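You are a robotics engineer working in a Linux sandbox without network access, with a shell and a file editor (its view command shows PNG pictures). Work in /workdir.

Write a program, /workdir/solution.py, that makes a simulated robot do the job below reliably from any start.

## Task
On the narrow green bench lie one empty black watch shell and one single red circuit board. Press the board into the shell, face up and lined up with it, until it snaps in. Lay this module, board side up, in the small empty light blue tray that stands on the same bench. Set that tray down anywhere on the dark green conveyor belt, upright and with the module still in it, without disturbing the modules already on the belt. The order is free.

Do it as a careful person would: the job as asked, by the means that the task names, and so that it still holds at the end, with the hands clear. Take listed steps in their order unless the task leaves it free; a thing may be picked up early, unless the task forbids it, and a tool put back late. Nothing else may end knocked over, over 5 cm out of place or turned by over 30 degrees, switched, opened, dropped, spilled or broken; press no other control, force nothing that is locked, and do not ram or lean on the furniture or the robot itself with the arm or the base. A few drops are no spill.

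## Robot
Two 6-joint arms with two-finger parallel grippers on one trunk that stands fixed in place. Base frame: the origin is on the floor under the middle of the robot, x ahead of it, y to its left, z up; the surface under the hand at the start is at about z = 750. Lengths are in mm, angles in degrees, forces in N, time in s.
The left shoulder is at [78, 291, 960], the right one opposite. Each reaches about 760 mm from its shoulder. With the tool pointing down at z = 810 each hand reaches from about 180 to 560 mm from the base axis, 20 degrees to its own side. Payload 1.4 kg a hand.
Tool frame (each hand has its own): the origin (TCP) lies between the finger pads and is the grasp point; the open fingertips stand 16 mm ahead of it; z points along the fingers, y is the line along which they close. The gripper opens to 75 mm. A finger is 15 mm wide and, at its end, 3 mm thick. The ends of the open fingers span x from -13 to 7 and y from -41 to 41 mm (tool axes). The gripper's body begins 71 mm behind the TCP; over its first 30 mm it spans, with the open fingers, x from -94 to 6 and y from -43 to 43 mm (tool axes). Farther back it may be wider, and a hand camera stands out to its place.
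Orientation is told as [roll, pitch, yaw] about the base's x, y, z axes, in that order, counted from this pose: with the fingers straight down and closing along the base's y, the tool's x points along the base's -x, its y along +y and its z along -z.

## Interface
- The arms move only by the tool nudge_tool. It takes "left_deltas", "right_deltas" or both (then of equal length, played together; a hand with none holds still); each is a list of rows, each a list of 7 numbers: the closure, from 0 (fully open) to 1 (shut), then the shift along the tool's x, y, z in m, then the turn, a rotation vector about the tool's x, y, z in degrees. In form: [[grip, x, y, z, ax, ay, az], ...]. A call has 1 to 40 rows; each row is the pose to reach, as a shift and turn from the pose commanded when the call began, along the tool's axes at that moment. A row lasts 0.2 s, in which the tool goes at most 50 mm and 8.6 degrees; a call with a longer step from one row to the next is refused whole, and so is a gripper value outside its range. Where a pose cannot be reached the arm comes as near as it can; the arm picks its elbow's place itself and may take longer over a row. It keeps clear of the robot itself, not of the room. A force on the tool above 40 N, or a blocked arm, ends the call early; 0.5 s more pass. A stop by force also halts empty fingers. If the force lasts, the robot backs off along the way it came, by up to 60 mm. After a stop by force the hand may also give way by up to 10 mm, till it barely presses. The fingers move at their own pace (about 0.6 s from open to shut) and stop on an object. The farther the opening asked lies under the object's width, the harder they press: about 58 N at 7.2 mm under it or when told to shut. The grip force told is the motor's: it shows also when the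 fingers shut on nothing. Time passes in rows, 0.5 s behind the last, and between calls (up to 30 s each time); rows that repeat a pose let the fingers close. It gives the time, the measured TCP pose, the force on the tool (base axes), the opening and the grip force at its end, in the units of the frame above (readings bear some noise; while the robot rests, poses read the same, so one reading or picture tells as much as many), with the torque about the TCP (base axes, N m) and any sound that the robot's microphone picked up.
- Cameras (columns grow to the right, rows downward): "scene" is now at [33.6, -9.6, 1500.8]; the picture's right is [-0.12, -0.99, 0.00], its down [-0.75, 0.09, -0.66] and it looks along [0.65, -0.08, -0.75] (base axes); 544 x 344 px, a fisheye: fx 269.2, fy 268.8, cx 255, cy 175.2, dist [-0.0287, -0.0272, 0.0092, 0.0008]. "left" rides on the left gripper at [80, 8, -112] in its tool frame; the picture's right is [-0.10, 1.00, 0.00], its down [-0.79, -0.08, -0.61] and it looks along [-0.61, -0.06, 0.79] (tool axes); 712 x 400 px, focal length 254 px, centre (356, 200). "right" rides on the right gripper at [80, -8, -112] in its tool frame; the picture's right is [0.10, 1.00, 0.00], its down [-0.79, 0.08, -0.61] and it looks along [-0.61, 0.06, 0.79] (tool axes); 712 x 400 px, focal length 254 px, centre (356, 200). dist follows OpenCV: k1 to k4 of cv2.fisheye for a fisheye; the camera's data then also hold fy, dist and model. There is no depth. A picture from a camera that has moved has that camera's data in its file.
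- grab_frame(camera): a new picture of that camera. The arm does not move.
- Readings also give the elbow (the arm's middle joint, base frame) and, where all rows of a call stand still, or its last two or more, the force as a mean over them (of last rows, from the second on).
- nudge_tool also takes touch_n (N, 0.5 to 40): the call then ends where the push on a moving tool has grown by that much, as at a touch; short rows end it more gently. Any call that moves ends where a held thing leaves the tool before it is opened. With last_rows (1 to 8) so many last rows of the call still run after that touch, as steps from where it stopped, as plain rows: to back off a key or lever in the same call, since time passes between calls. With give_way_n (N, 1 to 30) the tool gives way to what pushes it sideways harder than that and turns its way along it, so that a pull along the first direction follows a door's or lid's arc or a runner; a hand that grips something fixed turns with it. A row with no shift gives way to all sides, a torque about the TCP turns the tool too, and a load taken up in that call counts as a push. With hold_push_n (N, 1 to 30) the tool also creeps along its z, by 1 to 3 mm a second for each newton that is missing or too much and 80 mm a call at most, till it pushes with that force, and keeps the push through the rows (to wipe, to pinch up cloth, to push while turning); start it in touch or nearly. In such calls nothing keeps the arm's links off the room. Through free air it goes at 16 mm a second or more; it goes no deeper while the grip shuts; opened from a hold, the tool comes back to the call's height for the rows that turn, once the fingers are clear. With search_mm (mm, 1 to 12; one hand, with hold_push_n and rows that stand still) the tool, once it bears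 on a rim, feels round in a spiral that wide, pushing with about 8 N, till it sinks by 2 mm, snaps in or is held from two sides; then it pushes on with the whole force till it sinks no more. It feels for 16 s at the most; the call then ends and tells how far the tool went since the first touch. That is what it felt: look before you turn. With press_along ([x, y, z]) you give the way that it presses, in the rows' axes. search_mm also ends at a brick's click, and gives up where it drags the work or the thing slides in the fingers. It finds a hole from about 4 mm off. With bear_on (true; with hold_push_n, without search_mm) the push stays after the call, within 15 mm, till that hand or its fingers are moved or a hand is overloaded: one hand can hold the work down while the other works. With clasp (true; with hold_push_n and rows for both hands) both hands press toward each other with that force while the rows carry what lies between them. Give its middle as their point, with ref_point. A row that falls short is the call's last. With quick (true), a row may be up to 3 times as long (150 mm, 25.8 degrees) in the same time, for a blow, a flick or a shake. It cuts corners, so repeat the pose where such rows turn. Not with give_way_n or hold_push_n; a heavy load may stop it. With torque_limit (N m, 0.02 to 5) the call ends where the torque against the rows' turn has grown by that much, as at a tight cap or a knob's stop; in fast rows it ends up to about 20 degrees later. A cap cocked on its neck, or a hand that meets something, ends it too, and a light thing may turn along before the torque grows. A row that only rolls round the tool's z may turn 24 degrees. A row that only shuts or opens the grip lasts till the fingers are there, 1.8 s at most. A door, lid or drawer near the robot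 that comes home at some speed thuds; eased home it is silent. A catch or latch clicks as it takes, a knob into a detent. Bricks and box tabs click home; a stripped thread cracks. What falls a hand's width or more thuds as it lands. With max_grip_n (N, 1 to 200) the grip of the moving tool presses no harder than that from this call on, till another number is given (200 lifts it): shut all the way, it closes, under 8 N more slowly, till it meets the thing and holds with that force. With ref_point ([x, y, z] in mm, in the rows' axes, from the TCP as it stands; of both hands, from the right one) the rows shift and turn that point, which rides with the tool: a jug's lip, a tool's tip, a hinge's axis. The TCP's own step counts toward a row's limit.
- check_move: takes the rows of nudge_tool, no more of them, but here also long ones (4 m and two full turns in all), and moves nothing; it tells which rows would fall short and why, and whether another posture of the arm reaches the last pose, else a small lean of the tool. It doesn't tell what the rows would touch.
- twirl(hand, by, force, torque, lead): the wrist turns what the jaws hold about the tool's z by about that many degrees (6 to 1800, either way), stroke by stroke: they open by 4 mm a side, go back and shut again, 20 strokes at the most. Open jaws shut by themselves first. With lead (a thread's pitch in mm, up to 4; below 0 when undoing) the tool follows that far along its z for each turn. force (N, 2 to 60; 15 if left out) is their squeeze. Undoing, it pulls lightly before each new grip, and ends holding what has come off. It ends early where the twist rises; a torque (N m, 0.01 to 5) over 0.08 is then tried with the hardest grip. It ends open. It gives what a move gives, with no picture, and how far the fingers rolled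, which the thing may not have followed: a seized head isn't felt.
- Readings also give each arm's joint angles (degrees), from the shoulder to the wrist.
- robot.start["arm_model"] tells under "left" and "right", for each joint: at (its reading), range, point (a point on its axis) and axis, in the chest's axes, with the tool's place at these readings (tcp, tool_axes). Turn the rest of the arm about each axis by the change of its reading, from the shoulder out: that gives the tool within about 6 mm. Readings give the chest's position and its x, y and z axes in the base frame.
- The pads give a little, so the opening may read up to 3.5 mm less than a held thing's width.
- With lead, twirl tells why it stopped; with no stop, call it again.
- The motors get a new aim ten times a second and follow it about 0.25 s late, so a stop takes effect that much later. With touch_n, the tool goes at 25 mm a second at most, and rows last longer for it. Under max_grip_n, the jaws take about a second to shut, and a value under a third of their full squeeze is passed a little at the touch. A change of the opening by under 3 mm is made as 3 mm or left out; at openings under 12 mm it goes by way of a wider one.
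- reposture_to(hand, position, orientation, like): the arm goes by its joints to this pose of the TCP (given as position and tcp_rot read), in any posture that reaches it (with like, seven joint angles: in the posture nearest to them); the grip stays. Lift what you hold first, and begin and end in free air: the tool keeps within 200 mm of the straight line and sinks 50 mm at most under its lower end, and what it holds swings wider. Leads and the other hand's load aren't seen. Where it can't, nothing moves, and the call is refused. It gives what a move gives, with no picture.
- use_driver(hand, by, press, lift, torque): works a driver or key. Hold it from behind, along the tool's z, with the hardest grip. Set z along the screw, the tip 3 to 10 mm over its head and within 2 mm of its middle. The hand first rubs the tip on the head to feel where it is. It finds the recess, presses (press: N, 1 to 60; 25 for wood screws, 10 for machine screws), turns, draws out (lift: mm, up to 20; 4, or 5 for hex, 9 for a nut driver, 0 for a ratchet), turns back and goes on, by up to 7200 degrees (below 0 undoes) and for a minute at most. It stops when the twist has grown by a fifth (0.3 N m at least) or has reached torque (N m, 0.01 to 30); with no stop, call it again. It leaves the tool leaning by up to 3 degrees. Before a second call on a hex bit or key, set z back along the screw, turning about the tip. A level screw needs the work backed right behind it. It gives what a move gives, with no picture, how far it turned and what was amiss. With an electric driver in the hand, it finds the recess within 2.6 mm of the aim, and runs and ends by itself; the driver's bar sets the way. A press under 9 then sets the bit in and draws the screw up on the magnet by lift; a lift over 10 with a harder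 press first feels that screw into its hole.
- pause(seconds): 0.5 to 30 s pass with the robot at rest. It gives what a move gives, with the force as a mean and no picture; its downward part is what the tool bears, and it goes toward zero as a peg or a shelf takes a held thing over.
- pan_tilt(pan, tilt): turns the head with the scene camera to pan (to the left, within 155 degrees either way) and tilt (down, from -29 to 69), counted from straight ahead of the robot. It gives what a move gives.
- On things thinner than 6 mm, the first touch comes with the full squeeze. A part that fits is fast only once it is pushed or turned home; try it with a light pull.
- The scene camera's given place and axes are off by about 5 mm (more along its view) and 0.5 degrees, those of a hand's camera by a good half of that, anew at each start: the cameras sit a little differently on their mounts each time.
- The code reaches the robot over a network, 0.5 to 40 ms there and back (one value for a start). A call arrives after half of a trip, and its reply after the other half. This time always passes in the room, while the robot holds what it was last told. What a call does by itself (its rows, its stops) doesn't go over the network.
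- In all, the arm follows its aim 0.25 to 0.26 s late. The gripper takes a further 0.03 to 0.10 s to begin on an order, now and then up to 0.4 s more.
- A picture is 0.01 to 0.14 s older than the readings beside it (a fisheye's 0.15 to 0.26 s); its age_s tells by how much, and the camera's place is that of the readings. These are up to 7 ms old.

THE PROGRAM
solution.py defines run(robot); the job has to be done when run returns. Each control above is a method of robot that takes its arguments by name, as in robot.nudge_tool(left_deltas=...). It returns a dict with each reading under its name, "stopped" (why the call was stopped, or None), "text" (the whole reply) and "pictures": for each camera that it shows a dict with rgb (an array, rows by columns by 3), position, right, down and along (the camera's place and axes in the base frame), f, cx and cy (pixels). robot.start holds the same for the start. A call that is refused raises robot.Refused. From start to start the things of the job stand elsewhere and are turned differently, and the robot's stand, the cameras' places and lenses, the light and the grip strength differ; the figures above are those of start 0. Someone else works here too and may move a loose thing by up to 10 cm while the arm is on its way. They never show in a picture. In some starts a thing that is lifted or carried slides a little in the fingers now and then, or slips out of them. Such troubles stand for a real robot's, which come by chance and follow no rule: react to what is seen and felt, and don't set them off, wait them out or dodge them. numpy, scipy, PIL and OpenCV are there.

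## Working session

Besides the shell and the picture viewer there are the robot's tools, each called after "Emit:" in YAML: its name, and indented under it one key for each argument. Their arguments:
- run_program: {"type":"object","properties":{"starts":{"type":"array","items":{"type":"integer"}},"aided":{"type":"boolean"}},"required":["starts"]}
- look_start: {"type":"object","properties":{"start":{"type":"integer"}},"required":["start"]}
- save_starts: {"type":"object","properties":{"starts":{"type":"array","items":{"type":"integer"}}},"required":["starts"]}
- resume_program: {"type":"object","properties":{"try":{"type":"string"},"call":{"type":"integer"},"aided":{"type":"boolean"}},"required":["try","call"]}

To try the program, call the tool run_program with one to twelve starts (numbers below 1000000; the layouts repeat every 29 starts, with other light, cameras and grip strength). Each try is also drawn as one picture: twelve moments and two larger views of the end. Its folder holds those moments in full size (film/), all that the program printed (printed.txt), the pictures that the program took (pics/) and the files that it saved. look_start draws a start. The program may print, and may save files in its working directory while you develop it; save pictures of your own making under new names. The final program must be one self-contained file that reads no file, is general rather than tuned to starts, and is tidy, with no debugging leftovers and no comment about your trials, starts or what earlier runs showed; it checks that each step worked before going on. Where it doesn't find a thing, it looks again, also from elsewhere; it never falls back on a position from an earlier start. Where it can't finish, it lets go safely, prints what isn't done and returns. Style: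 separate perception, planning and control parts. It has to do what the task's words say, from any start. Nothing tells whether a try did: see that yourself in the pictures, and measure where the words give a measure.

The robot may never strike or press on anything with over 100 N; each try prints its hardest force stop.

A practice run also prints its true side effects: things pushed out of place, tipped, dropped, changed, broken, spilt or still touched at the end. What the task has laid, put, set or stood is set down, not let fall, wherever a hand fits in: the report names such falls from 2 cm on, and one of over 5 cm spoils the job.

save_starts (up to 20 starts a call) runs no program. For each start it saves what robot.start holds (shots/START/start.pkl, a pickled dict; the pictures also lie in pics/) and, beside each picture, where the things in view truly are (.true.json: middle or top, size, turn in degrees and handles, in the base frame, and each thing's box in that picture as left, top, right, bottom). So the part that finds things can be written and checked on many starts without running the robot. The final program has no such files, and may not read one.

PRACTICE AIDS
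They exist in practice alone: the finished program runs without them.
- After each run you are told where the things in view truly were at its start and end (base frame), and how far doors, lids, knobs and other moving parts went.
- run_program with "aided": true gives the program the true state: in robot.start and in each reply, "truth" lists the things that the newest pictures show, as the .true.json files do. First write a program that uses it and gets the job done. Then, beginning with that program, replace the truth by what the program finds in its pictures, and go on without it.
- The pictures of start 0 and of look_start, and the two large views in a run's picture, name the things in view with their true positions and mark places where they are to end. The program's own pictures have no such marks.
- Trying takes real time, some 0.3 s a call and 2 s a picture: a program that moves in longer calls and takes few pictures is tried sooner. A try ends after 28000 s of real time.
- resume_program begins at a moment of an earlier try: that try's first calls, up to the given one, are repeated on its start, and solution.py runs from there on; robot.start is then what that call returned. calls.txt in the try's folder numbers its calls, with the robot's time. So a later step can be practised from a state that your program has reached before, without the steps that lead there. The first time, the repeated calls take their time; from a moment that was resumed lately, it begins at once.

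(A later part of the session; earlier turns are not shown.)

```bash
cd /workdir && cat src/h_plan.py src/i_scene.py
```

```text
# --------------------------------------------------------------------------------------
# Planning: clearance, routes and the choice of hand, grasp and place
# --------------------------------------------------------------------------------------

@dataclass
class Plan:
    """Which hand takes a thing how, the pose to bring it to, and how awkward all that is."""
    hand: str
    grasp: np.ndarray
    goal: np.ndarray
    cost: float


def distance_to(boxes, points):
    """From points to the nearest box; negative inside of one."""
    points, nearest = points.astype(np.float32), np.full(points.shape[:-1], 100.0, np.float32)
    for box in boxes:
        frame = inv(box.pose).astype(np.float32)
        near = np.abs(points[..., 1] - box.pose[1, 3]) < np.abs(box.pose[1, :3]) @ box.half + 70
        beyond = np.abs(points[near] @ frame[:3, :3].T + frame[:3, 3]) - box.half.astype(np.float32)
        gaps = np.sqrt((np.maximum(beyond, 0) ** 2).sum(-1)) + np.minimum(beyond.max(-1), 0)
        nearest[near] = np.minimum(nearest[near], gaps)
    return nearest


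def arm_balls(chain, joints):
    """The middles of the balls that make up an arm from the elbow on."""
    _, elbow, wrist, hub, axis = chain.links(joints)
    return np.stack([elbow + share * (wrist - elbow) for share in np.linspace(0, 1, 9)]
                    + [hub + length * axis for length in (0, 36, 72)], -2)


def unease(ease):
    """A cost that is 1 with no room at all and fades with more of it."""
    return np.exp(-np.maximum(ease, -40) / 6.0)


def distances(poses, pose):
    """The level distances of many poses from one."""
    return np.linalg.norm(poses[:, :2, 3] - pose[:2, 3], axis=1)


def grid_poses(xs, ys, yaws, height):
    turns = [turn(z=yaw) for yaw in yaws]
    return np.array([shift(x, y, height) @ turned for x in xs for y in ys for turned in turns])


class Planner:
    """Chooses moves by their ease: the least room, in mm, to any obstacle or limit of the arm."""
    ARM_RADIUS = 35.0
    AMPLE = 20.0
    NEAREST_X = 190.0
    EXTRA_MOVE = 0.3
    TOO_AWKWARD = 1.2
    VIEWINGS = np.array([shift(0, y, 28) @ SEATING for y in (46, -60)])
    BODY = [Box.between((-100, -437, 733), (175, 437, 858)),
            Box.between((0, 240, 858), (130, 360, 1030)), Box.between((0, -360, 858), (130, -240, 1030))]
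    SIGHT_LINE = np.array([(34, -10, -32), (34, 10, -32)])

    def __init__(self, chains, layout, things, mishaps):
        """The mishaps are, for each hand, the tool poses at or on the way to which something went wrong."""
        self.chains, self.layout, self.things, self.mishaps = chains, layout, things, mishaps

    def obstacles(self, *ignored):
        return self.layout.boxes + [box for thing in self.things if thing not in ignored for box in thing.boxes()]

    def ease(self, hand, tools, points, boxes):
        """The ease of tool poses; the points, in the tool frame, are the gripper and its load."""
        chain = self.chains[hand]
        joints = chain.solve(tools)
        ease = np.minimum(chain.slack(joints) - 2, 0.6 * (joints[..., 2] - 20))
        possible = ease > -5
        tools, balls = tools[possible], arm_balls(chain, joints[possible])
        places = points @ np.swapaxes(tools[:, :3, :3], 1, 2) + tools[:, None, :3, 3]
        room = np.minimum(distance_to(boxes + self.BODY, places).min(-1),
                          distance_to(boxes, balls).min(-1) - self.ARM_RADIUS)
        ease[possible] = np.minimum(ease[possible], room)
        return np.where(possible, ease, -40)

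    @staticmethod
    def outfit(gap, thing=None, held=None):
        """The points of the gripper and of what it holds."""
        return gripper_points(gap) if thing is None else np.vstack([gripper_points(gap), apply(held, thing.points)])

    def access(self, thing, hand, grasp, poses, loaded, ignored=()):
        """The cost of coming down to a thing at some poses, or of coming down with it."""
        lifts = np.array([shift(z=lift) for lift in ((0, 22) if thing.shape is TRAY else (0, 28, 56))])
        points = np.vstack([self.outfit(thing.opening, thing if loaded else None, inv(grasp)), self.SIGHT_LINE])
        tools, boxes = poses @ grasp, self.obstacles(thing, *ignored)
        tries = sum((distances(tools, tool) < 30) & (tools[:, :3, 0] @ tool[:3, 0] > 0.9)
                    for tool in self.mishaps[hand])
        return unease(self.ease(hand, lifts[:, None] @ tools, points, boxes).min(0)) + 0.15 * tries ** 2

    def table(self, thing, poses, loaded, ignored=()):
        """The access costs by hand and grasp (rows) and by pose (columns)."""
        return np.array([self.access(thing, hand, grasp, poses, loaded, ignored) + cost / 2
                         for hand in HANDS for grasp, cost in thing.grasps])

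    def transfer(self, thing, goals, goal_costs=0.0):
        """The best way to bring a thing to one of the goals in one go."""
        costs = self.table(thing, thing.pose[None], False) + self.table(thing, goals, True) + goal_costs
        plans = [Plan(hand, grasp, goals[row.argmin()], row.min())
                 for (hand, (grasp, _)), row in zip(product(HANDS, thing.grasps), costs)]
        best, lift = None, shift(z=22)
        for plan in sorted(plans, key=lambda plan: plan.cost)[:5]:
            if best is None or plan.cost < best.cost:
                _, ease = self.route(plan.hand, lift @ thing.pose @ plan.grasp, lift @ plan.goal @ plan.grasp,
                                     thing.width, thing, inv(plan.grasp))
                plan.cost += max(unease(ease) - unease(7) - plan.cost / 2, 0)
                best = plan if best is None or plan.cost < best.cost else best
        return best

    def onward(self, thing, spots, goals, goal_costs=0.0, ignored=()):
        """For each spot, the cost of bringing a thing from there to one of the goals."""
        arrival = (self.table(thing, goals, True, ignored) + goal_costs).min(1, keepdims=True)
        return (self.table(thing, spots, False, ignored) + arrival).min(0)

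    def spots(self, thing):
        """Poses on the bench, and a cost for being far from where the thing is, or beyond the tray."""
        margin = 75 if thing.shape is TRAY else 62
        poses = grid_poses(np.linspace(self.layout.edge + margin, self.layout.rail - margin + 15, 4),
                           np.arange(-300, 301, 30), range(-180, 180, 30), BENCH_Z)
        turned = np.abs(wrap(np.array([yaw_of(pose) for pose in poses]) - yaw_of(thing.pose)))
        tray_y = next(other.pose[1, 3] for other in self.things if other.shape is TRAY)
        beyond = (poses[:, 1, 3] - tray_y) * (thing.pose[1, 3] - tray_y) < 0
        return poses, distances(poses, thing.pose) / 3000 + turned / 4000 + 0.3 * beyond

    def refuge(self, hand, thing, held, clutter):
        """The best spot for a thing in the hand that keeps it and the fingers clear of the clutter."""
        spots, detour = self.spots(thing)
        points = apply(inv(held), self.outfit(thing.opening, thing, held))
        places = points[points[:, 2] < TRAY_SIZE[2] + 6] @ np.swapaxes(spots[:, :2, :3], 1, 2) + spots[:, None, :2, 3]
        room = KDTree(clutter).query(places, distance_upper_bound=80)[0].min(-1)
        crowding = np.minimum(unease((room - 15) / 2), 1.5)
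        return spots[(self.access(thing, hand, inv(held), spots, True) + detour + crowding).argmin()]

    def next_move(self, thing, goals, goal_costs=0.0):
        """A move to a goal or, if that is much better, to a spot from which to go on: (plan, is it the last)."""
        direct = self.transfer(thing, goals, goal_costs)
        if direct.cost > 2 * self.EXTRA_MOVE:
            spots, detour = self.spots(thing)
            relay = self.transfer(thing, spots, detour + self.onward(thing, spots, goals, goal_costs))
            if relay.cost + self.EXTRA_MOVE < direct.cost:
                return relay, False
        return direct, True

    def in_tray(self, module, tray):
        """Poses of the module on the tray's floor, with a cost for lying off its middle."""
        middle = inv(shift(*module.walls[0].pose[:2, 3]))
        places = [(x, yaw) for x in (-10, 0, 10, 20) for yaw in (-15, 0, 15)]
        poses = [tray.pose @ turn(z=end) @ shift(-x, 0, TRAY_FLOOR[2]) @ turn(z=yaw) @ middle
                 for end in (0, 180) for x, yaw in places]
        return np.array(poses), np.array([abs(x) / 600 for x, _ in places] * 2)

    def on_belt(self, tray):
        """Poses of the tray wholly on the belt, with a cost for being near its edge or far away."""
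        poses, costs = [], []
        for yaw in range(-180, 180, 10):
            depth = np.abs(turn(z=yaw)[0, :2]) @ TRAY_SIZE[:2] / 2
            for margin, cost in ((14, 0.12), (22, 0.04), (30, 0.0)):
                for y in range(-360, 361, 30):
                    poses.append(shift(self.layout.belt + depth + margin, y, BELT_Z) @ turn(z=yaw))
                    costs.append(cost + abs(y - tray.pose[1, 3]) / 5000)
        return np.array(poses), np.array(costs)

    def viewings(self, hand, board, shell, sites):
        """For either side of the shell at some sites, the cost of holding the board there to see the shell."""
        return np.array([self.access(board, hand, board.grasps[0][0], shift(z=-20) @ sites @ pose, True, (shell,))
                         for pose in self.VIEWINGS]) * [[1.0], [1.2]]

    def insertion(self, hand, board, shell, sites):
        """The cost of putting the board into the shell at some sites."""
        return np.maximum(self.access(board, hand, board.grasps[0][0], sites @ SEATING, True, (shell,)),
                          self.viewings(hand, board, shell, sites).min(0))

    def prepare(self, shell, board, module, tray):
        """The hand for the assembly, and a move that it needs first: (hand, thing, plan) or (hand, None, None)."""
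        grasp = board.grasps[0][0]
        picks = {hand: self.access(board, hand, grasp, board.pose[None], False, (shell,))[0] for hand in HANDS}
        spots, detour = self.spots(shell)
        sites = np.concatenate([shell.pose[None], spots])
        onward = self.onward(module, sites, *self.in_tray(module, tray), ignored=(shell, board))
        costs = {hand: self.insertion(hand, board, shell, sites) + min(picks[hand], 1.0)
                 + np.minimum(onward, onward.min() + 0.8 * self.EXTRA_MOVE) for hand in HANDS}
        hand = min(HANDS, key=lambda hand: costs[hand].min())
        blocking = self.access(board, hand, grasp, board.pose[None], False)[0] - picks[hand]
        plan = self.transfer(shell, spots, detour + costs[hand][1:])
        if plan.cost + self.EXTRA_MOVE < costs[hand][0] + blocking:
            return hand, *self._unblocked(shell, plan, tray, board)
        if picks[hand] > 2 * self.EXTRA_MOVE:
            spots, detour = self.spots(board)
            plan = self.transfer(board, spots, detour + self.access(board, hand, grasp, spots, False))
            if plan.cost < picks[hand] + 0.5:
                return hand, *self._unblocked(board, plan, tray, shell)
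        return hand, None, None

    def _unblocked(self, thing, plan, tray, other):
        """The move of a thing or, if the tray stands in its way, a move of the tray first: (thing, plan)."""
        if plan.cost > self.TOO_AWKWARD and apart(tray.pose, thing.pose) < 170:
            spots, detour = self.spots(tray)
            room = np.minimum(distances(spots, thing.pose), distances(spots, other.pose))
            aside = self.transfer(tray, spots, detour + unease((room - 170) / 3))
            if aside.cost < plan.cost:
                return tray, aside
        return thing, plan

    def press(self, module, *parts):
        """The hand and the pose of its shut fingers, in the module's frame, for pressing the board home.

        To press, the soft arm is commanded far below the board. That pose, too, has to be clear of the robot.
        """
        plans, place = [], module.pose[None]
        for hand, (pose, cost) in product(HANDS, PRESSES):
            deep = self.ease(hand, shift(z=-45) @ place @ pose, gripper_points(0), [])
            cost += 0.05 * HANDS.index(hand) + (self.access(module, hand, pose, place, False, parts) + unease(deep))[0]
            plans.append(Plan(hand, pose, module.pose, cost))
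        return min(plans, key=lambda plan: plan.cost)

    def lookouts(self, hand):
        """Tool poses, best first, from which the camera sees its fingertips against the bare bench."""
        x = (self.layout.edge + self.layout.rail) / 2
        places = grid_poses((x - 35, x, x + 35), range(-300, 301, 30), [0], BENCH_Z)
        tools = places @ pinch((-45, 0), 0, 70)
        backdrop = at(np.array(list(product((-35, 0, 35), (-70, -35, 0, 35, 70)))), 0)
        bare = distance_to(self.obstacles(), places[:, None, :3, 3] + backdrop).min(-1)
        ease = self.ease(hand, tools, gripper_points(FULL_GAP), self.obstacles())
        away = np.abs(tools[:, 1, 3] - self.chains[hand].foot[1])
        return tools[np.argsort(3 * unease(ease) + np.exp(-bare / 12) + away / 3000)]

    def hover(self, hand, tool, gap):
        """The highest place over a tool pose that leaves room, or else the one that leaves most."""
        poses = np.array([shift(z=lift) @ tool for lift in (68, 56, 44, 32)])
        return poses[np.minimum(self.ease(hand, poses, gripper_points(gap), self.obstacles()), 12).argmax()]

    def route(self, hand, start, goal, gap, load=None, held=None, high=False):
        """Poses from start to goal, and their ease. Where the straight way is tight, it bends toward the robot.

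        An empty hand keeps higher than the tray. A load keeps over the bench, and low unless told otherwise.
        """
        chain, points = self.chains[hand], self.outfit(gap, load, held)
        boxes = self.obstacles(load) + [Box.between((0, -2000, 0), (2000, 2000, BENCH_Z))]
        if load is None or high:
            boxes.append(Box.between((0, -2000, 0), (self.layout.rail - 30, 2000, BENCH_Z + TRAY_SIZE[2] + 4)))
        line = [start] + chain.line(start, goal, 25)
        ways = [(line, 0.0)] + [([start] + chain.line(start, bend, 25) + chain.line(bend, goal, 25), cost)
                                for bend, cost in self._bends(line, load, held)]
        best = None
        for way, cost in ways:
            if best is None or cost < best[0]:
                poses, ease = self._lifted(hand, np.array(way), points, boxes)
                cost += unease(ease).max() + 0.1 * np.maximum(unease(ease) - unease(self.AMPLE), 0).sum()
                if best is None or cost < best[0]:
                    best = cost, poses, ease.min()
        corners = [start, *best[1], goal]
        return [pose for first, last in zip(corners, corners[1:])
                for pose in chain.line(first, last, 32, 7.5) if not np.allclose(first, last)], best[2]

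    def _bends(self, line, load, held):
        """Poses off a straight line by way of which the hand might go, each with a cost."""
        near, far = sorted((line[0][0, 3], line[-1][0, 3]))
        top = max(line[0][2, 3], line[-1][2, 3])
        for x, share in product([*np.linspace(far, near, 5)[1:], near - 40, near - 90], (0.5, 0.2, 0.8, 0.0, 1.0)):
            bend, cost = line[round(share * (len(line) - 1))].copy(), 0.03 + max(near - x, 0) / 500
            bend[0, 3] = max(x, min(near, self.NEAREST_X))
            if load:
                bend[0, 3] += max(self.layout.edge + 35 - apply(bend @ held, load.points)[:, 0].mean(), 0)
            elif top - bend[2, 3] > 60:
                yield shift(z=top - bend[2, 3]) @ bend, cost
            yield bend, cost

    def _lifted(self, hand, poses, points, boxes):
        """The poses of a way, each raised as far as it or its neighbours need, and their ease."""
        lifts, steps = np.arange(0, 131, 6.0), np.arange(len(poses))
        eases = self.ease(hand, np.array([shift(z=lift) for lift in lifts])[:, None] @ poses, points, boxes)
        reluctance = 0.05 * lifts + 0.55 * np.maximum(lifts - 18, 0)
        needed = lifts[(np.minimum(eases, self.AMPLE) - reluctance[:, None]).argmax(0)]
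        poses[:, 2, 3] += (needed - 14 * np.abs(steps[:, None] - steps)).max(1)
        return poses, self.ease(hand, poses, points, boxes)


# --------------------------------------------------------------------------------------
# Perception: where the things are
# --------------------------------------------------------------------------------------

# How far a pose may be off, along and about the thing's axes.
ROUGH = (6, 6, 12, 4, 4, 8)
CLOSE = (4, 4, 4, 2, 2, 4)
TRACKED = (3, 3, 1.2, 0.2, 0.2, 1.2)
FLAT = (3, 3, 0.8, 0.15, 0.15, 3)
IN_HAND = (3, 3, 3, 4, 4, 4)
SNUG = (1, 1, 1, 1, 1, 1)


def clouds_of(shape, pose):
    """The clouds of points whose hulls hide what a board or module hides, with its wires."""
    wires = [at(rectangle(-6, 16, 8, 12), 3, 7), at(rectangle(19, 1, 10, 10), 3, 7)]
    return [apply(pose, points) for points in [layer[1] for layer in shape] + wires]


def is_seated(offset, leeway=1.0):
    """Whether the board lies in the shell's pocket, from its twist away from where it snaps in."""
    x, y, height, roll, pitch, yaw = offset / leeway
    return np.hypot(x, y) < 1.6 and height < 3.5 and np.hypot(roll, pitch) < 6.5 and abs(yaw) < 4


def fit_rim(photo, shell):
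    """The exact pose of the shell under the board: by its studs or, if too few of them shine, by its outline."""
    pose, studs = fit_studs(photo, shell, TRACKED)
    return pose if studs >= 2 else refine(photo, SHELL, pose, (2, 2, 0.2, 0.1, 0.1, 1), [ShapeFit.NARROW])


def fit_assembly(photo, shell):
    """The pose of a shell with the board lying loose on it, and the board's twist away from its seat."""
    bodies = [Body(SHELL, shell, CLOSE), Body(SEATED_BOARD, shell @ shift(z=PCB_SEAT_Z + 1), IN_HAND)]
    shell, board = ShapeFit(photo, bodies).run().poses
    shell, _ = fit_studs(photo.without(clouds_of(SEATED_BOARD, board), 0), shell, (2, 2, 3, 1, 1, 2))
    offset = to_twist(inv(shell @ shift(z=PCB_SEAT_Z)) @ board)
    # One picture tells little of the board's distance, so some of its height is taken back along the sight line.
    sight = apply(inv(shell), photo.pose[:3, 3])
    offset[:3] -= sight / sight[2] * np.clip(offset[2] - 2, -2, 2)
    return shell, offset


class Scene:
    """What is known of the things of the job."""

    def __init__(self):
        self.things = self.shell, self.board, self.module, self.tray = make_things()
        self.layout, self.snapped = None, False

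    def in_play(self):
        return [self.tray, self.module] if self.snapped else [self.tray, self.board, self.shell]

    def in_tray(self, thing):
        if thing is self.tray or thing.pose is None or self.tray.pose is None:
            return False
        return (np.abs((inv(self.tray.pose) @ thing.pose)[:2, 3]) < TRAY_FLOOR[:2] / 2 + 5).all()

    def board_on_shell(self):
        if self.board.pose is None or self.shell.pose is None:
            return False
        points = np.vstack([self.board.points, [0, 0, 4]])
        return distance_to(self.shell.boxes(), apply(self.board.pose, points)).min() < 1

    def tray_on_belt(self):
        base = apply(self.tray.pose, at(rectangle(0, 0, *TRAY_FLOOR[:2] + 8), 0))
        return base[:, 0].min() > self.layout.belt + 6

    def ground_under(self, thing):
        return is_blue if self.in_tray(thing) else is_green

    def survey(self, photo):
        """Find everything in a picture of the whole bench. Gives the things that are not in it."""
        first = self.layout is None
        layout = Layout(photo) if first else self.layout
        middle, missing = np.array([(layout.edge + layout.rail) / 2, 0, BENCH_Z]), []
        for thing in self.in_play():
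            pose = self._find(photo, thing, layout, middle)
            if pose is not None:
                unmoved = thing is not self.tray and thing.pose is not None and apart(pose, thing.pose) < 12
                thing.pose = shift(*pose[:3, 3]) @ turn(z=yaw_of(thing.pose if unmoved else pose))
                if thing is self.tray and first:
                    layout.add_tall_things(photo.without([apply(pose, thing.points)], 3))
                if thing is not self.tray:
                    photo = photo.without([apply(pose, corners_of(thing.shape))], 2)
            elif not (thing is self.shell and self.board_on_shell()):
                missing.append(thing)
                if thing is self.tray:
                    return missing
        if first:
            layout.add_low_things(self.without_tray(photo))
            self.layout = layout
        return missing

    def _find(self, photo, thing, layout, middle):
        if thing is self.tray:
            pose, _ = search(photo, TRAY, middle + [100, 0, 0], (230, layout.WIDTH), allowed=layout.outside_bins)
            pose, likeness = search(photo, TRAY, pose[:3, 3], 30)
        else:
            on_bench = search(self.without_tray(photo), thing.shape, middle, (160, layout.WIDTH),
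                              allowed=lambda x, y: layout.on_bench(x, y, -30) & (x > layout.edge))
            pose, likeness = max(on_bench, self._search_tray(photo, thing), key=lambda found: found[1])
        return pose if self._recognised(photo, thing, pose, likeness) else None

    def _recognised(self, photo, thing, pose, likeness):
        """Whether a search has found the thing. The module counts only with its red side up."""
        core = photo.rgb[photo.hull(apply(pose, thing.core))]
        return likeness > 0.72 and (thing is not self.module or is_red(core).sum() > 0.12 * len(core))

    def without_tray(self, photo):
        return photo.without([apply(self.tray.pose, corners_of(TRAY))], 2)

    def _search_tray(self, photo, thing):
        opening = apply(self.tray.pose, at(rectangle(0, 0, *TRAY_SIZE[:2] - 12), TRAY_SIZE[2]))
        return search(photo.within(opening), thing.shape, apply(self.tray.pose, [0, 0, TRAY_FLOOR[2]]), 70, is_blue)

    def spot(self, photo, thing, near):
        """Look for a thing on the bench in a hand's picture. True if it is there."""
        others = [apply(other.pose, other.points) for other in self.in_play()
                  if other is not thing and other.pose is not None]
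        found = search(photo.without(others, 8), thing.shape, near, 130, allowed=self.layout.on_bench)
        return self._take_note(photo, thing, *found)

    def spot_in_tray(self, photo):
        """Look for the module in the tray in a hand's picture. True if it is there."""
        photo = replace(photo, pose=self.tray.pose @ inv(self.locate(photo, self.tray)) @ photo.pose)
        return self._take_note(photo, self.module, *self._search_tray(photo, self.module))

    def _take_note(self, photo, thing, pose, likeness):
        recognised = self._recognised(photo, thing, pose, likeness)
        if recognised:
            thing.pose = pose
        return recognised

    def expect(self, photo, thing, pose):
        """Make sure that the picture does not show bare ground where a thing should be."""
        core = photo.hull(apply(pose, thing.core))
        is_ground, most = (is_green, 0.08) if thing is self.tray else (self.ground_under(thing), 0.45)
        if is_ground(photo.rgb[core & photo.free]).sum() > most * core.sum():
            raise Trouble(f"the {thing.name} is no longer where it was")

    def check_tray(self, photo):
        """Make sure that the head camera sees no ground where the tray should be, and no tray beside that.

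        The arms are neither blue nor green, so all of the picture counts.
        """
        pose = self.tray.pose
        view = TopView(photo, pose[:2, 3] - 220, pose[:2, 3] + 220, pose[2, 3] + TRAY_SIZE[2], 3.0)
        gap = view.gap_to(apply(pose, corners_of(TRAY)))
        beside = (gap > 18) & (gap < 115) & self.layout.outside_bins(view.x, view.y)
        inside = view.gap_to(apply(pose, at(rectangle(0, 0, *TRAY_SIZE[:2] - 36), TRAY_SIZE[2]))) == 0
        if view.blobs(solid(is_blue(view.rgb) & beside | is_green(view.rgb) & inside), 0, 450):
            raise Trouble("the tray is no longer where it was")

    def check(self, photo, load):
        """Make sure that nothing that the head camera sees has been moved."""
        if load is not self.tray:
            self.check_tray(photo)
            photo = self.without_tray(photo)
        lying = [thing for thing in self.in_play()[1:]
                 if thing is not load and thing.pose is not None and not self.in_tray(thing)]
        if not self.snapped and load is not self.board and self.board_on_shell():
            lying.remove(self.shell)
        for thing in lying:
            if photo.free[photo.hull(apply(thing.pose, corners_of(thing.shape)), 2)].mean() < 0.95:
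                continue
            others = [apply(other.pose, corners_of(other.shape)) for other in lying if other is not thing]
            pose, likeness = search(photo.without(others), thing.shape, thing.pose[:3, 3], 60)
            if likeness < 0.6 or apart(pose, thing.pose) > 28:
                raise Trouble(f"the {thing.name} is no longer where it was")

    def view_of(self, photo, thing):
        """A hand's picture without the tray, which may hide some of a thing that lies beside it."""
        return photo if thing is self.tray or self.in_tray(thing) else without_blue(photo)

    def follow(self, photo, thing, pose, doubt):
        """The pose of a thing that was seen a moment ago. The black shell shows little of its tilt and distance."""
        pose = refine(self.view_of(photo, thing), thing.shape, pose, FLAT if thing is self.shell else doubt)
        self.expect(photo, thing, pose)
        return pose

    def locate(self, photo, thing):
        """The exact pose of a thing in a hand's picture. It has to lie about as it was thought to."""
        photo = self.view_of(photo, thing)
        if thing is self.tray:
            pose, likeness = slide_tray(photo, thing.pose)
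        else:
            pose, likeness = search(photo, thing.shape, thing.pose[:3, 3], 45, self.ground_under(thing))
        if likeness < 0.55 or apart(pose, thing.pose) > 38:
            raise Trouble(f"the {thing.name} is not under the hand")
        pose = refine(photo, thing.shape, pose, ROUGH)
        if abs(wrap(yaw_of(pose) - yaw_of(thing.pose))) > 20:
            thing.pose = thing.pose @ turn(z=yaw_of(pose) - yaw_of(thing.pose))
            raise Trouble(f"the {thing.name} is turned another way")
        return pose
```

```bash
cd /workdir && cat src/k_arm.py src/m_job.py
```

```text
# --------------------------------------------------------------------------------------
# Control: one arm
# --------------------------------------------------------------------------------------

class Arm:
    """Moves one arm. Its joints trail their command by friction, so the command leads by as much."""
    MOST_ROWS = 20
    FRICTION_LAG = np.array([0.2, 0.55, 0.3, 0.3, 0.28, 0.2])
    STIFFNESS = np.array([80.0, 80.0, 80.0, 10.0, 10.0, 10.0]) * np.radians(1) ** 2 * 1000

    def __init__(self, robot, hand):
        self.robot, self.hand, self.reading = robot, hand, robot.start
        self.chain = Chain(robot.start["arm_model"][hand], np.array(robot.start["chest position"]))
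        self.mount, self.calibrated, self.heard_snap = nominal_mount(hand), False, False
        self.closure = 1 - min(self.gap, FULL_GAP) / FULL_GAP
        self.command, self.in_step = self.pose, False

    @property
    def pose(self):
        return shift(*self._read("position")) @ turn(*self._read("tcp_rot")) @ DOWN

    @property
    def gap(self):
        return self._read("finger_gap")

    def _read(self, name):
        return self.reading[f"{self.hand}_{name}"]

    def picture(self):
        return self.robot.grab_frame(camera=self.hand)["pictures"][self.hand]

    def photo(self):
        return hand_photo(self.picture(), self.pose, self.mount, self.gap)

    def calibrate(self):
        """Find the camera's place from pictures of the fingertips. True if that worked."""
        shots = []
        for gap in (62, 45, 29):
            self.grip(gap)
            shots.append((self.picture(), self.gap))
        mount = fit_mount(shots, self.mount)
        if mount is not None:
            self.mount, self.calibrated = mount, True
        return self.calibrated

    def get_in_step(self):
        """Give an absolute command, so that it is known exactly. Only in free air."""
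        if not self.in_step:
            self.command = self.pose
            self.reading = self.robot.reposture_to(hand=self.hand, position=self._read("position"),
                                                   orientation=self._read("tcp_rot"))
            self.in_step = True

    def send(self, commands, **options):
        """Play commanded poses, one to a row, with more rows where a step is too long for one."""
        steps = []
        for first, last in zip([self.command, *commands], commands):
            twist = to_twist(inv(first) @ last)
            count = int(max(norm(twist[:3]) / 46, norm(twist[3:]) / 8.2)) + 1
            steps += [first @ from_twist(twist * row / count) for row in range(1, count + 1)]
        for first in range(0, len(steps), self.MOST_ROWS):
            batch = steps[first:first + self.MOST_ROWS]
            twists = [to_twist(inv(self.command) @ pose) * ([0.001] * 3 + [1] * 3) for pose in batch]
            rows = [[float(self.closure)] + twist.tolist() for twist in twists]
            self.reading = self.robot.nudge_tool(**{f"{self.hand}_deltas": rows}, **options)
            self.command = batch[-1]
            self.heard_snap |= any("snap" in line for line in self.reading["text"].splitlines() if "heard" in line)
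            if self.reading["stopped"] or "out of reach" in self.reading["text"]:
                self.command, self.in_step = self.pose, False
                raise Trouble(self.reading["stopped"] or f"the {self.hand} arm fell short")

    def follow(self, poses):
        """Pass through poses, leading each joint in the way that it has to go."""
        joints = self.chain.solve(self.pose)
        lead, commands = self.chain.solve(self.command) - joints, []
        for wanted in self.chain.solve(np.array(poses)):
            way, share = np.sign(wanted - joints), np.clip(np.abs(wanted - joints) / 0.12, 0, 1)
            lead += share * (way * np.clip(way * lead, self.FRICTION_LAG, 2.5 * self.FRICTION_LAG) - lead)
            commands.append(self.chain.forward(wanted + lead))
            joints = wanted
        self.send(commands)

    def move(self, goal, step=35.0):
        """Go along a straight line, by so many mm in a row."""
        self.follow(self.chain.line(self.pose, goal, step))

    def _ramp(self, joints, rows=3):
        first = self.chain.solve(self.command)
        self.send([self.chain.forward(first + (joints - first) * (row + 1) / rows) for row in range(rows)])

    def _slopes(self, held, axes):
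        """How a frame on the tool shifts and turns along some axes, for a degree of each joint."""
        joints = self.chain.solve(self.pose)
        origin = shift(*(self.pose @ held - axes)[:3, 3]) @ axes
        riding = inv(self.chain.forward(joints)) @ origin
        return np.array([to_twist(inv(origin) @ self.chain.forward(joints + 0.1 * probe) @ riding) / 0.1
                         for probe in np.eye(6)]).T

    def creep(self, down, held, goal):
        """Sink a little with shoulder and elbow, and steer a held frame toward a goal with the wrist.

        No heavy joint has to turn back for this, so none sticks or jumps.
        """
        sideways, change = [0, 1, 5], np.zeros(6)
        error = -to_twist(inv(goal) @ self.pose @ held)[sideways]
        change[1:3] = np.linalg.lstsq(self._slopes(held, np.eye(4))[:3, 1:3], [0, 0, -down], rcond=None)[0]
        change[3:] = np.clip(0.7 * np.linalg.solve(self._slopes(held, goal)[sideways, 3:], error), -0.8, 0.8)
        command = self.chain.solve(self.command)
        lead, way = command - self.chain.solve(self.pose), np.sign(change)
        least = self.FRICTION_LAG * [0, 1, 1, 0.5, 0.5, 0.5]
        slack = way * np.maximum(least - way * lead, 0) * np.clip(np.abs(change) / 0.12, 0, 1)
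        self._ramp(command + change + slack)

    @property
    def held_up(self):
        """How far the hand stays above its command."""
        return self.pose[2, 3] - self.command[2, 3]

    def touch_down(self, most):
        """Go on downward in small steps until the hand no longer follows. False if it touched nothing."""
        self.move(shift(z=-2) @ self.pose)
        heights = [self.pose[2, 3]]
        for _ in range(int(most / 2.5) + 3):
            self.send([shift(z=-1.25 * row) @ self.command for row in (1, 2)])
            heights.append(self.pose[2, 3])
            if len(heights) > 3 and heights[-4] - heights[-1] < 2.0:
                self.send([shift(z=4) @ self.command])
                return True
        return False

    def push_until_snap(self, most):
        """Press straight down with the fingertips, harder and harder, and ease off again."""
        per_newton = -self._slopes(shift(z=TIP_Z), np.eye(4))[2] / self.STIFFNESS
        relaxed = self.chain.solve(self.command)
        for force in np.arange(3.0, most, 3.0):
            self._ramp(relaxed + force * per_newton)
            if self.heard_snap:
                break
        self._ramp(relaxed, rows=6)

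    def grip(self, gap, force=200):
        self.closure = float(np.clip(1 - gap / FULL_GAP, 0, 1))
        self.send([self.command], max_grip_n=force)


# --------------------------------------------------------------------------------------
# Control: handling the things
# --------------------------------------------------------------------------------------

class Worker:
    """Looks, picks up, sets down, inserts and presses, with one arm at a time."""
    HEAD_POSES = ((0, 58), (14, 52), (-14, 64))

    def __init__(self, robot):
        self.robot, self.scene = robot, Scene()
        self.arms = {hand: Arm(robot, hand) for hand in HANDS}
        self.arm, self.load, self.held = self.arms["right"], None, None
        self.aim, self.mishaps = self.arm.pose, {hand: [] for hand in HANDS}

    @property
    def planner(self):
        chains = {hand: arm.chain for hand, arm in self.arms.items()}
        return Planner(chains, self.scene.layout, self.scene.in_play(), self.mishaps)

    # Getting about

    def travel(self, goal, high=False):
        arm, self.aim = self.arm, goal
        poses, ease = self.planner.route(arm.hand, arm.pose, goal, arm.gap, self.load, self.held, high)
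        if ease < -8:
            raise Trouble(f"there is no free way for the {arm.hand} arm")
        if poses:
            arm.follow(poses)

    def hover(self, tool):
        self.travel(self.planner.hover(self.arm.hand, tool, self.arm.gap))

    def park(self, arm):
        side = 1 if arm.hand == "left" else -1
        pose, self.arm = shift(200, 460 * side, 960) @ turn(z=30 * side) @ DOWN, arm
        if norm((arm.pose - pose)[:3, 3]) > 30:
            arm.get_in_step()
            self.travel(pose) if self.scene.layout else arm.move(pose)

    def use(self, hand):
        """Work with this hand, with the other one out of the way."""
        for other in self.arms.values():
            if other.hand != hand:
                self.park(other)
        self.arm = self.arms[hand]
        self.arm.get_in_step()
        return self.arm

    def take_up(self, hand):
        """Use a hand for fine work, which needs its camera's exact place."""
        arm = self.use(hand)
        for tool in [] if arm.calibrated else self.planner.lookouts(hand)[:12:4]:
            self.travel(tool)
            if arm.calibrate():
                break
        return arm

    # Looking

    def head_photo(self):
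        """The head camera's picture with the arms, and what they carry, masked out."""
        photo = photo_from(self.robot.grab_frame(camera="scene")["pictures"]["scene"])
        cube, clouds = at(rectangle(0, 0, 70, 70), -35, 35), []
        for arm in self.arms.values():
            shoulder, elbow, wrist, hub, axis = arm.chain.links(arm.chain.solve(arm.pose))
            links = [(shoulder, elbow), (elbow, wrist), (wrist, hub, hub + 56 * axis, arm.pose[:3, 3] / 3 + hub * 2 / 3)]
            clouds += [np.vstack([cube + place for place in link]) for link in links]
            clouds.append(apply(arm.pose, gripper_points(arm.gap)))
        if self.load:
            clouds.append(apply(self.arm.pose @ self.held, self.load.points))
        return photo.without(clouds, 5)

    def survey(self):
        """Find all the things, with the head from several sides and then, if need be, with the hands."""
        self.withdraw()
        for pan, tilt in self.HEAD_POSES:
            self.robot.pan_tilt(pan=pan, tilt=tilt)
            missing = self.scene.survey(self.head_photo())
            if not missing:
                return
        for thing in missing:
            if self.scene.layout is None or not self.scan_for(thing):
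                raise Trouble(f"the {thing.name} is nowhere to be seen the right way up")

    def scan_for(self, thing):
        """Look for a thing with the hands' cameras, in the tray and along the bench. True if it was found."""
        layout, tray = self.scene.layout, self.scene.tray
        if thing is self.scene.module:
            plan = self.planner.transfer(tray, tray.pose[None])
            arm = self.use(plan.hand)
            arm.grip(FULL_GAP)
            self.hover(tray.pose @ plan.grasp)
            if self.scene.spot_in_tray(arm.photo()):
                return True
        for y in (-220, -80, 80, 220):
            arm = self.use("right" if y < 0 else "left")
            arm.grip(FULL_GAP)
            for x in (layout.edge + 60, layout.edge + 150):
                self.travel(shift(x, y, 860) @ turn(y=-20) @ DOWN)
                if self.scene.spot(arm.photo(), thing, np.array([x + 30, y, BENCH_Z])):
                    return True
        return False

    def approach(self, thing, grasp, gap):
        """Bring the empty hand over a thing, and give the thing's exact pose."""
        arm = self.arm
        arm.grip(gap)
        self.hover(thing.pose @ grasp)
        self.scene.check(self.head_photo(), None)
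        return self.scene.locate(arm.photo(), thing)

    def look_at_load(self, doubt=IN_HAND, **options):
        """See how the load sits in the fingers now. Gives the photo, with a small load masked out."""
        photo, shape = self.arm.photo(), self.load.shape
        doubt = {self.scene.tray: SNUG, self.scene.shell: FLAT}.get(self.load, doubt)
        pose = refine(photo, shape, self.arm.pose @ self.held, doubt, **options)
        self.held = inv(self.arm.pose) @ pose
        return photo.without(clouds_of(shape, pose), 0)

    # Picking up and setting down

    def pick(self, thing, hand, grasp):
        arm = self.take_up(hand)
        pose = self.approach(thing, grasp, thing.opening)
        arm.move(pose @ shift(z=28) @ grasp, 12)
        self.scene.check_tray(self.head_photo())
        pose = self.scene.follow(arm.photo(), thing, pose, CLOSE)
        for lift, step in ((0, 6),) if thing is self.scene.tray else ((11, 5), (0, 3)):
            arm.move(pose @ shift(z=lift) @ grasp, step)
            pose = self.scene.follow(arm.photo(), thing, pose, TRACKED)
        miss = to_twist(inv(pose @ grasp) @ arm.pose)
        if norm(miss[:2]) > thing.play / 3 or miss[2] < -7:
            raise Trouble(f"the fingers did not get round the {thing.name}")
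        arm.grip(0, thing.squeeze)
        self.load, self.held = thing, inv(arm.pose) @ pose
        if not self.is_holding():
            raise Trouble(f"the fingers missed the {thing.name}")
        arm.move(shift(z=20) @ arm.pose, 7)
        self.look_at_load()
        if not self.is_holding() or (self.held @ grasp)[2, 3] > 9:
            raise Trouble(f"the {thing.name} did not come up with the hand")

    def is_holding(self):
        return self.load is not None and self.arm.closure == 1 and 0.25 < self.arm.gap / self.load.width < 1.6

    def set_down(self, goal):
        arm, thing = self.arm, self.load
        arm.move(shift(z=12) @ goal @ inv(self.held), 6)
        arm.touch_down(34)
        self.let_go()
        thing.pose = levelled(arm.pose @ self.held, goal[2, 3])
        arm.move(shift(z=26) @ arm.pose, 9)

    def let_go(self):
        thing, self.load = self.load, None
        self.arm.grip(thing.opening)

    def carry(self, thing, plan):
        """Bring a thing to a place on the bench or the belt."""
        self.pick(thing, plan.hand, plan.grasp)
        self.travel(shift(z=22) @ plan.goal @ inv(self.held))
        self.scene.check(self.head_photo(), thing)
        self.look_at_load()
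        self.set_down(plan.goal)

    def lay_in_tray(self, plan):
        module, tray = self.scene.module, self.scene.tray
        self.pick(module, plan.hand, plan.grasp)
        self.scene.check(self.head_photo(), module)
        self.travel(shift(z=58) @ plan.goal @ inv(self.held))
        place = inv(tray.pose) @ plan.goal
        pose = self.scene.locate(self.look_at_load(), tray)
        self.arm.move(pose @ shift(z=54) @ place @ inv(self.held), 10)
        self.arm.move(pose @ shift(z=26) @ place @ inv(self.held), 10)
        self.set_down(self.scene.follow(self.look_at_load(), tray, pose, TRACKED) @ place)
        module.pose = plan.goal

    # Assembling

    def insert(self):
        """Lower the board in the hand into the shell's pocket and let go of it."""
        arm, scene = self.arm, self.scene
        side = self.planner.viewings(arm.hand, scene.board, scene.shell, scene.shell.pose[None]).argmin()
        viewing = Planner.VIEWINGS[side]
        self.travel(scene.shell.pose @ viewing @ inv(self.held))
        scene.check(self.head_photo(), scene.board)
        shell = scene.locate(self.look_at_load(), scene.shell)
        for attempt in range(9):
            if attempt % 3 == 0:
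                arm.move(shell @ viewing @ inv(self.held), 10)
                photo = scene.view_of(self.look_at_load(), scene.shell)
                shell, _ = fit_studs(photo, refine(photo, SHELL, shell, CLOSE), CLOSE)
                scene.expect(photo, scene.shell, shell)
            shell, seated = self.lower_into(shell)
            if seated:
                self.let_go()
                scene.board.pose = scene.shell.pose
                arm.move(shift(z=22) @ arm.pose, 6)
                return
            arm.move(shift(z=14) @ arm.pose, 4)
        raise Trouble("the board does not go into the shell")

    def track(self, shell):
        """The shell's pose now, with the board over it, and the board's twist away from its seat."""
        pose = fit_rim(self.look_at_load(SNUG, softenings=[(1, 0, 0)]), shell)
        return pose, to_twist(inv(pose) @ self.arm.pose @ self.held @ inv(SEATING))

    def lower_into(self, shell):
        """One try: steer while sinking, wait over the rim until all is in line, then go in."""
        arm = self.arm
        arm.move(shell @ shift(z=26) @ SEATING @ inv(self.held), 8)
        shell, _ = self.track(shell)
        arm.move(shell @ shift(z=16) @ SEATING @ inv(self.held), 3)
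        free, pushed = arm.held_up, 0.0
        for _ in range(18):
            shell, offset = self.track(shell)
            height, sideways = offset[2], norm(offset[:2])
            if is_seated(offset) and (height < 1.6 or pushed > 8):
                return shell, True
            if pushed > 11 or arm.held_up - free > 9 or (pushed and height > 4.5 and sideways > 1.15):
                break
            if pushed or height < 4.5 or (height < 10 and sideways < 0.55 and abs(offset[5]) < 1.2):
                down = 2.5
                pushed += down
            elif height < 7 and sideways > 1.15:
                break
            else:
                down = float(np.clip(height - 9.0, 0, 2.5))
            arm.creep(down, self.held @ inv(SEATING), shell)
        return shell, False

    def press(self):
        """Press the board home, if it lies in the pocket. True if it snapped in."""
        scene, module = self.scene, self.scene.module
        module.pose = scene.board.pose
        plan = self.planner.press(module, scene.shell, scene.board)
        arm = self.take_up(plan.hand)
        shell = self.approach(module, plan.grasp, 48)
        arm.move(shell @ shift(z=28) @ plan.grasp, 12)
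        photo = scene.view_of(arm.photo(), module)
        shell, offset = fit_assembly(photo, shell)
        scene.expect(photo, module, shell)
        if is_seated(offset, leeway=1.6):
            arm.grip(0)
            arm.move(shell @ shift(z=11) @ plan.grasp, 4)
            if arm.touch_down(22):
                arm.push_until_snap(34)
            scene.snapped = arm.heard_snap
            arm.move(shift(z=24) @ arm.pose, 6)
        return scene.snapped

    # When something has gone wrong

    def note_mishap(self):
        self.mishaps[self.arm.hand].append(self.aim)

    def recover(self, in_place):
        """Get the hand free, and set down what is still in it: on a good spot, or right where it is."""
        arm = self.arm
        self.scene.snapped = any(each.heard_snap for each in self.arms.values())
        if self.load and not self.is_holding():
            self.let_go()
        if not arm.in_step:
            arm.send([shift(z=lift) @ arm.command for lift in (6, 12, 18)])
            arm.get_in_step()
        if self.load and in_place:
            arm.touch_down(160)
            self.let_go()
            arm.move(shift(z=26) @ arm.pose, 9)
        elif self.load:
            self.put_aside()

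    def put_aside(self):
        """Set the load on a spot that is seen to be bare. The tray may be anywhere, so the way leads over its top."""
        load = self.load
        self.look_at_load()
        load.pose = levelled(self.arm.pose @ self.held, BENCH_Z)
        spot = self.planner.refuge(self.arm.hand, load, self.held, self.scene.layout.clutter(self.head_photo()))
        self.travel(shift(z=22) @ spot @ inv(self.held), high=load is not self.scene.tray)
        self.set_down(spot)

    def withdraw(self):
        for arm in self.arms.values():
            self.park(arm)


# --------------------------------------------------------------------------------------
# Control: the job
# --------------------------------------------------------------------------------------

class Job:
    """Takes the next step that the scene calls for, and looks afresh after any trouble."""
    MOST_STEPS = 36
    MOST_TROUBLES = 12

    def __init__(self, robot):
        self.worker, self.troubles = Worker(robot), (Trouble, robot.Refused, ValueError, cv2.error)
        self.scene, self.must_survey = self.worker.scene, True
        self.module_laid = self.tray_set = False

    def left_to_do(self):
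        steps = (("press the board into the shell", self.scene.snapped),
                 ("lay the module in the tray", self.module_laid),
                 ("set the tray on the belt", self.tray_set),
                 ("see that all is in its place", not self.must_survey))
        return [step for step, done in steps if not done]

    def assemble(self):
        worker, scene = self.worker, self.scene
        if scene.board_on_shell():
            if not worker.press():
                worker.note_mishap()
                worker.carry(scene.board, worker.planner.transfer(scene.board, *worker.planner.spots(scene.board)))
            return
        hand, thing, plan = worker.planner.prepare(*scene.things)
        if thing:
            worker.carry(thing, plan)
            self.must_survey = thing is scene.tray
        else:
            worker.pick(scene.board, hand, scene.board.grasps[0][0])
            worker.insert()

    def load_tray(self):
        """A module that has slipped into the tray is laid down anew, if the hand gets at it."""
        worker, scene = self.worker, self.scene
        plan, last = worker.planner.next_move(scene.module, *worker.planner.in_tray(scene.module, scene.tray))
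        if scene.in_tray(scene.module) and (plan.cost > Planner.TOO_AWKWARD or not last):
            self.module_laid = True
        elif last:
            worker.lay_in_tray(plan)
            self.module_laid = self.must_survey = True
        else:
            worker.carry(scene.module, plan)

    def deliver(self):
        """A tray that has slipped onto the belt is set down anew, if the hand gets at it."""
        worker, scene = self.worker, self.scene
        plan, last = worker.planner.next_move(scene.tray, *worker.planner.on_belt(scene.tray))
        if scene.tray_on_belt() and (plan.cost > Planner.TOO_AWKWARD or not last):
            self.tray_set = True
        else:
            scene.module.pose, self.must_survey = None, True
            worker.carry(scene.tray, plan)
            self.tray_set = last

    def step(self):
        scene = self.scene
        if self.must_survey:
            self.worker.survey()
            self.must_survey = False
            self.module_laid = self.module_laid and scene.in_tray(scene.module)
            self.tray_set = self.tray_set and scene.tray_on_belt()
        if not scene.snapped:
            self.assemble()
        elif not self.module_laid:
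            self.load_tray()
        elif not self.tray_set:
            self.deliver()

    def attempt(self, action, *arguments):
        """True if the action went through without trouble."""
        try:
            action(*arguments)
        except self.troubles as trouble:
            print(f"Trouble: {trouble}")
            self.must_survey = True
            return False
        return True

    def work(self):
        troubles = 0
        for _ in range(self.MOST_STEPS):
            if not self.attempt(self.step):
                troubles += 1
                self.worker.note_mishap()
                any(self.attempt(self.worker.recover, in_place) for in_place in (False, False, True, True))
            if troubles >= self.MOST_TROUBLES or not self.left_to_do():
                break
        self.attempt(self.worker.withdraw)
        left = self.left_to_do()
        print(f"Not done: {'; '.join(left)}." if left else "Done: the tray stands on the belt with the module in it.")


def run(robot):
    Job(robot).work()
```

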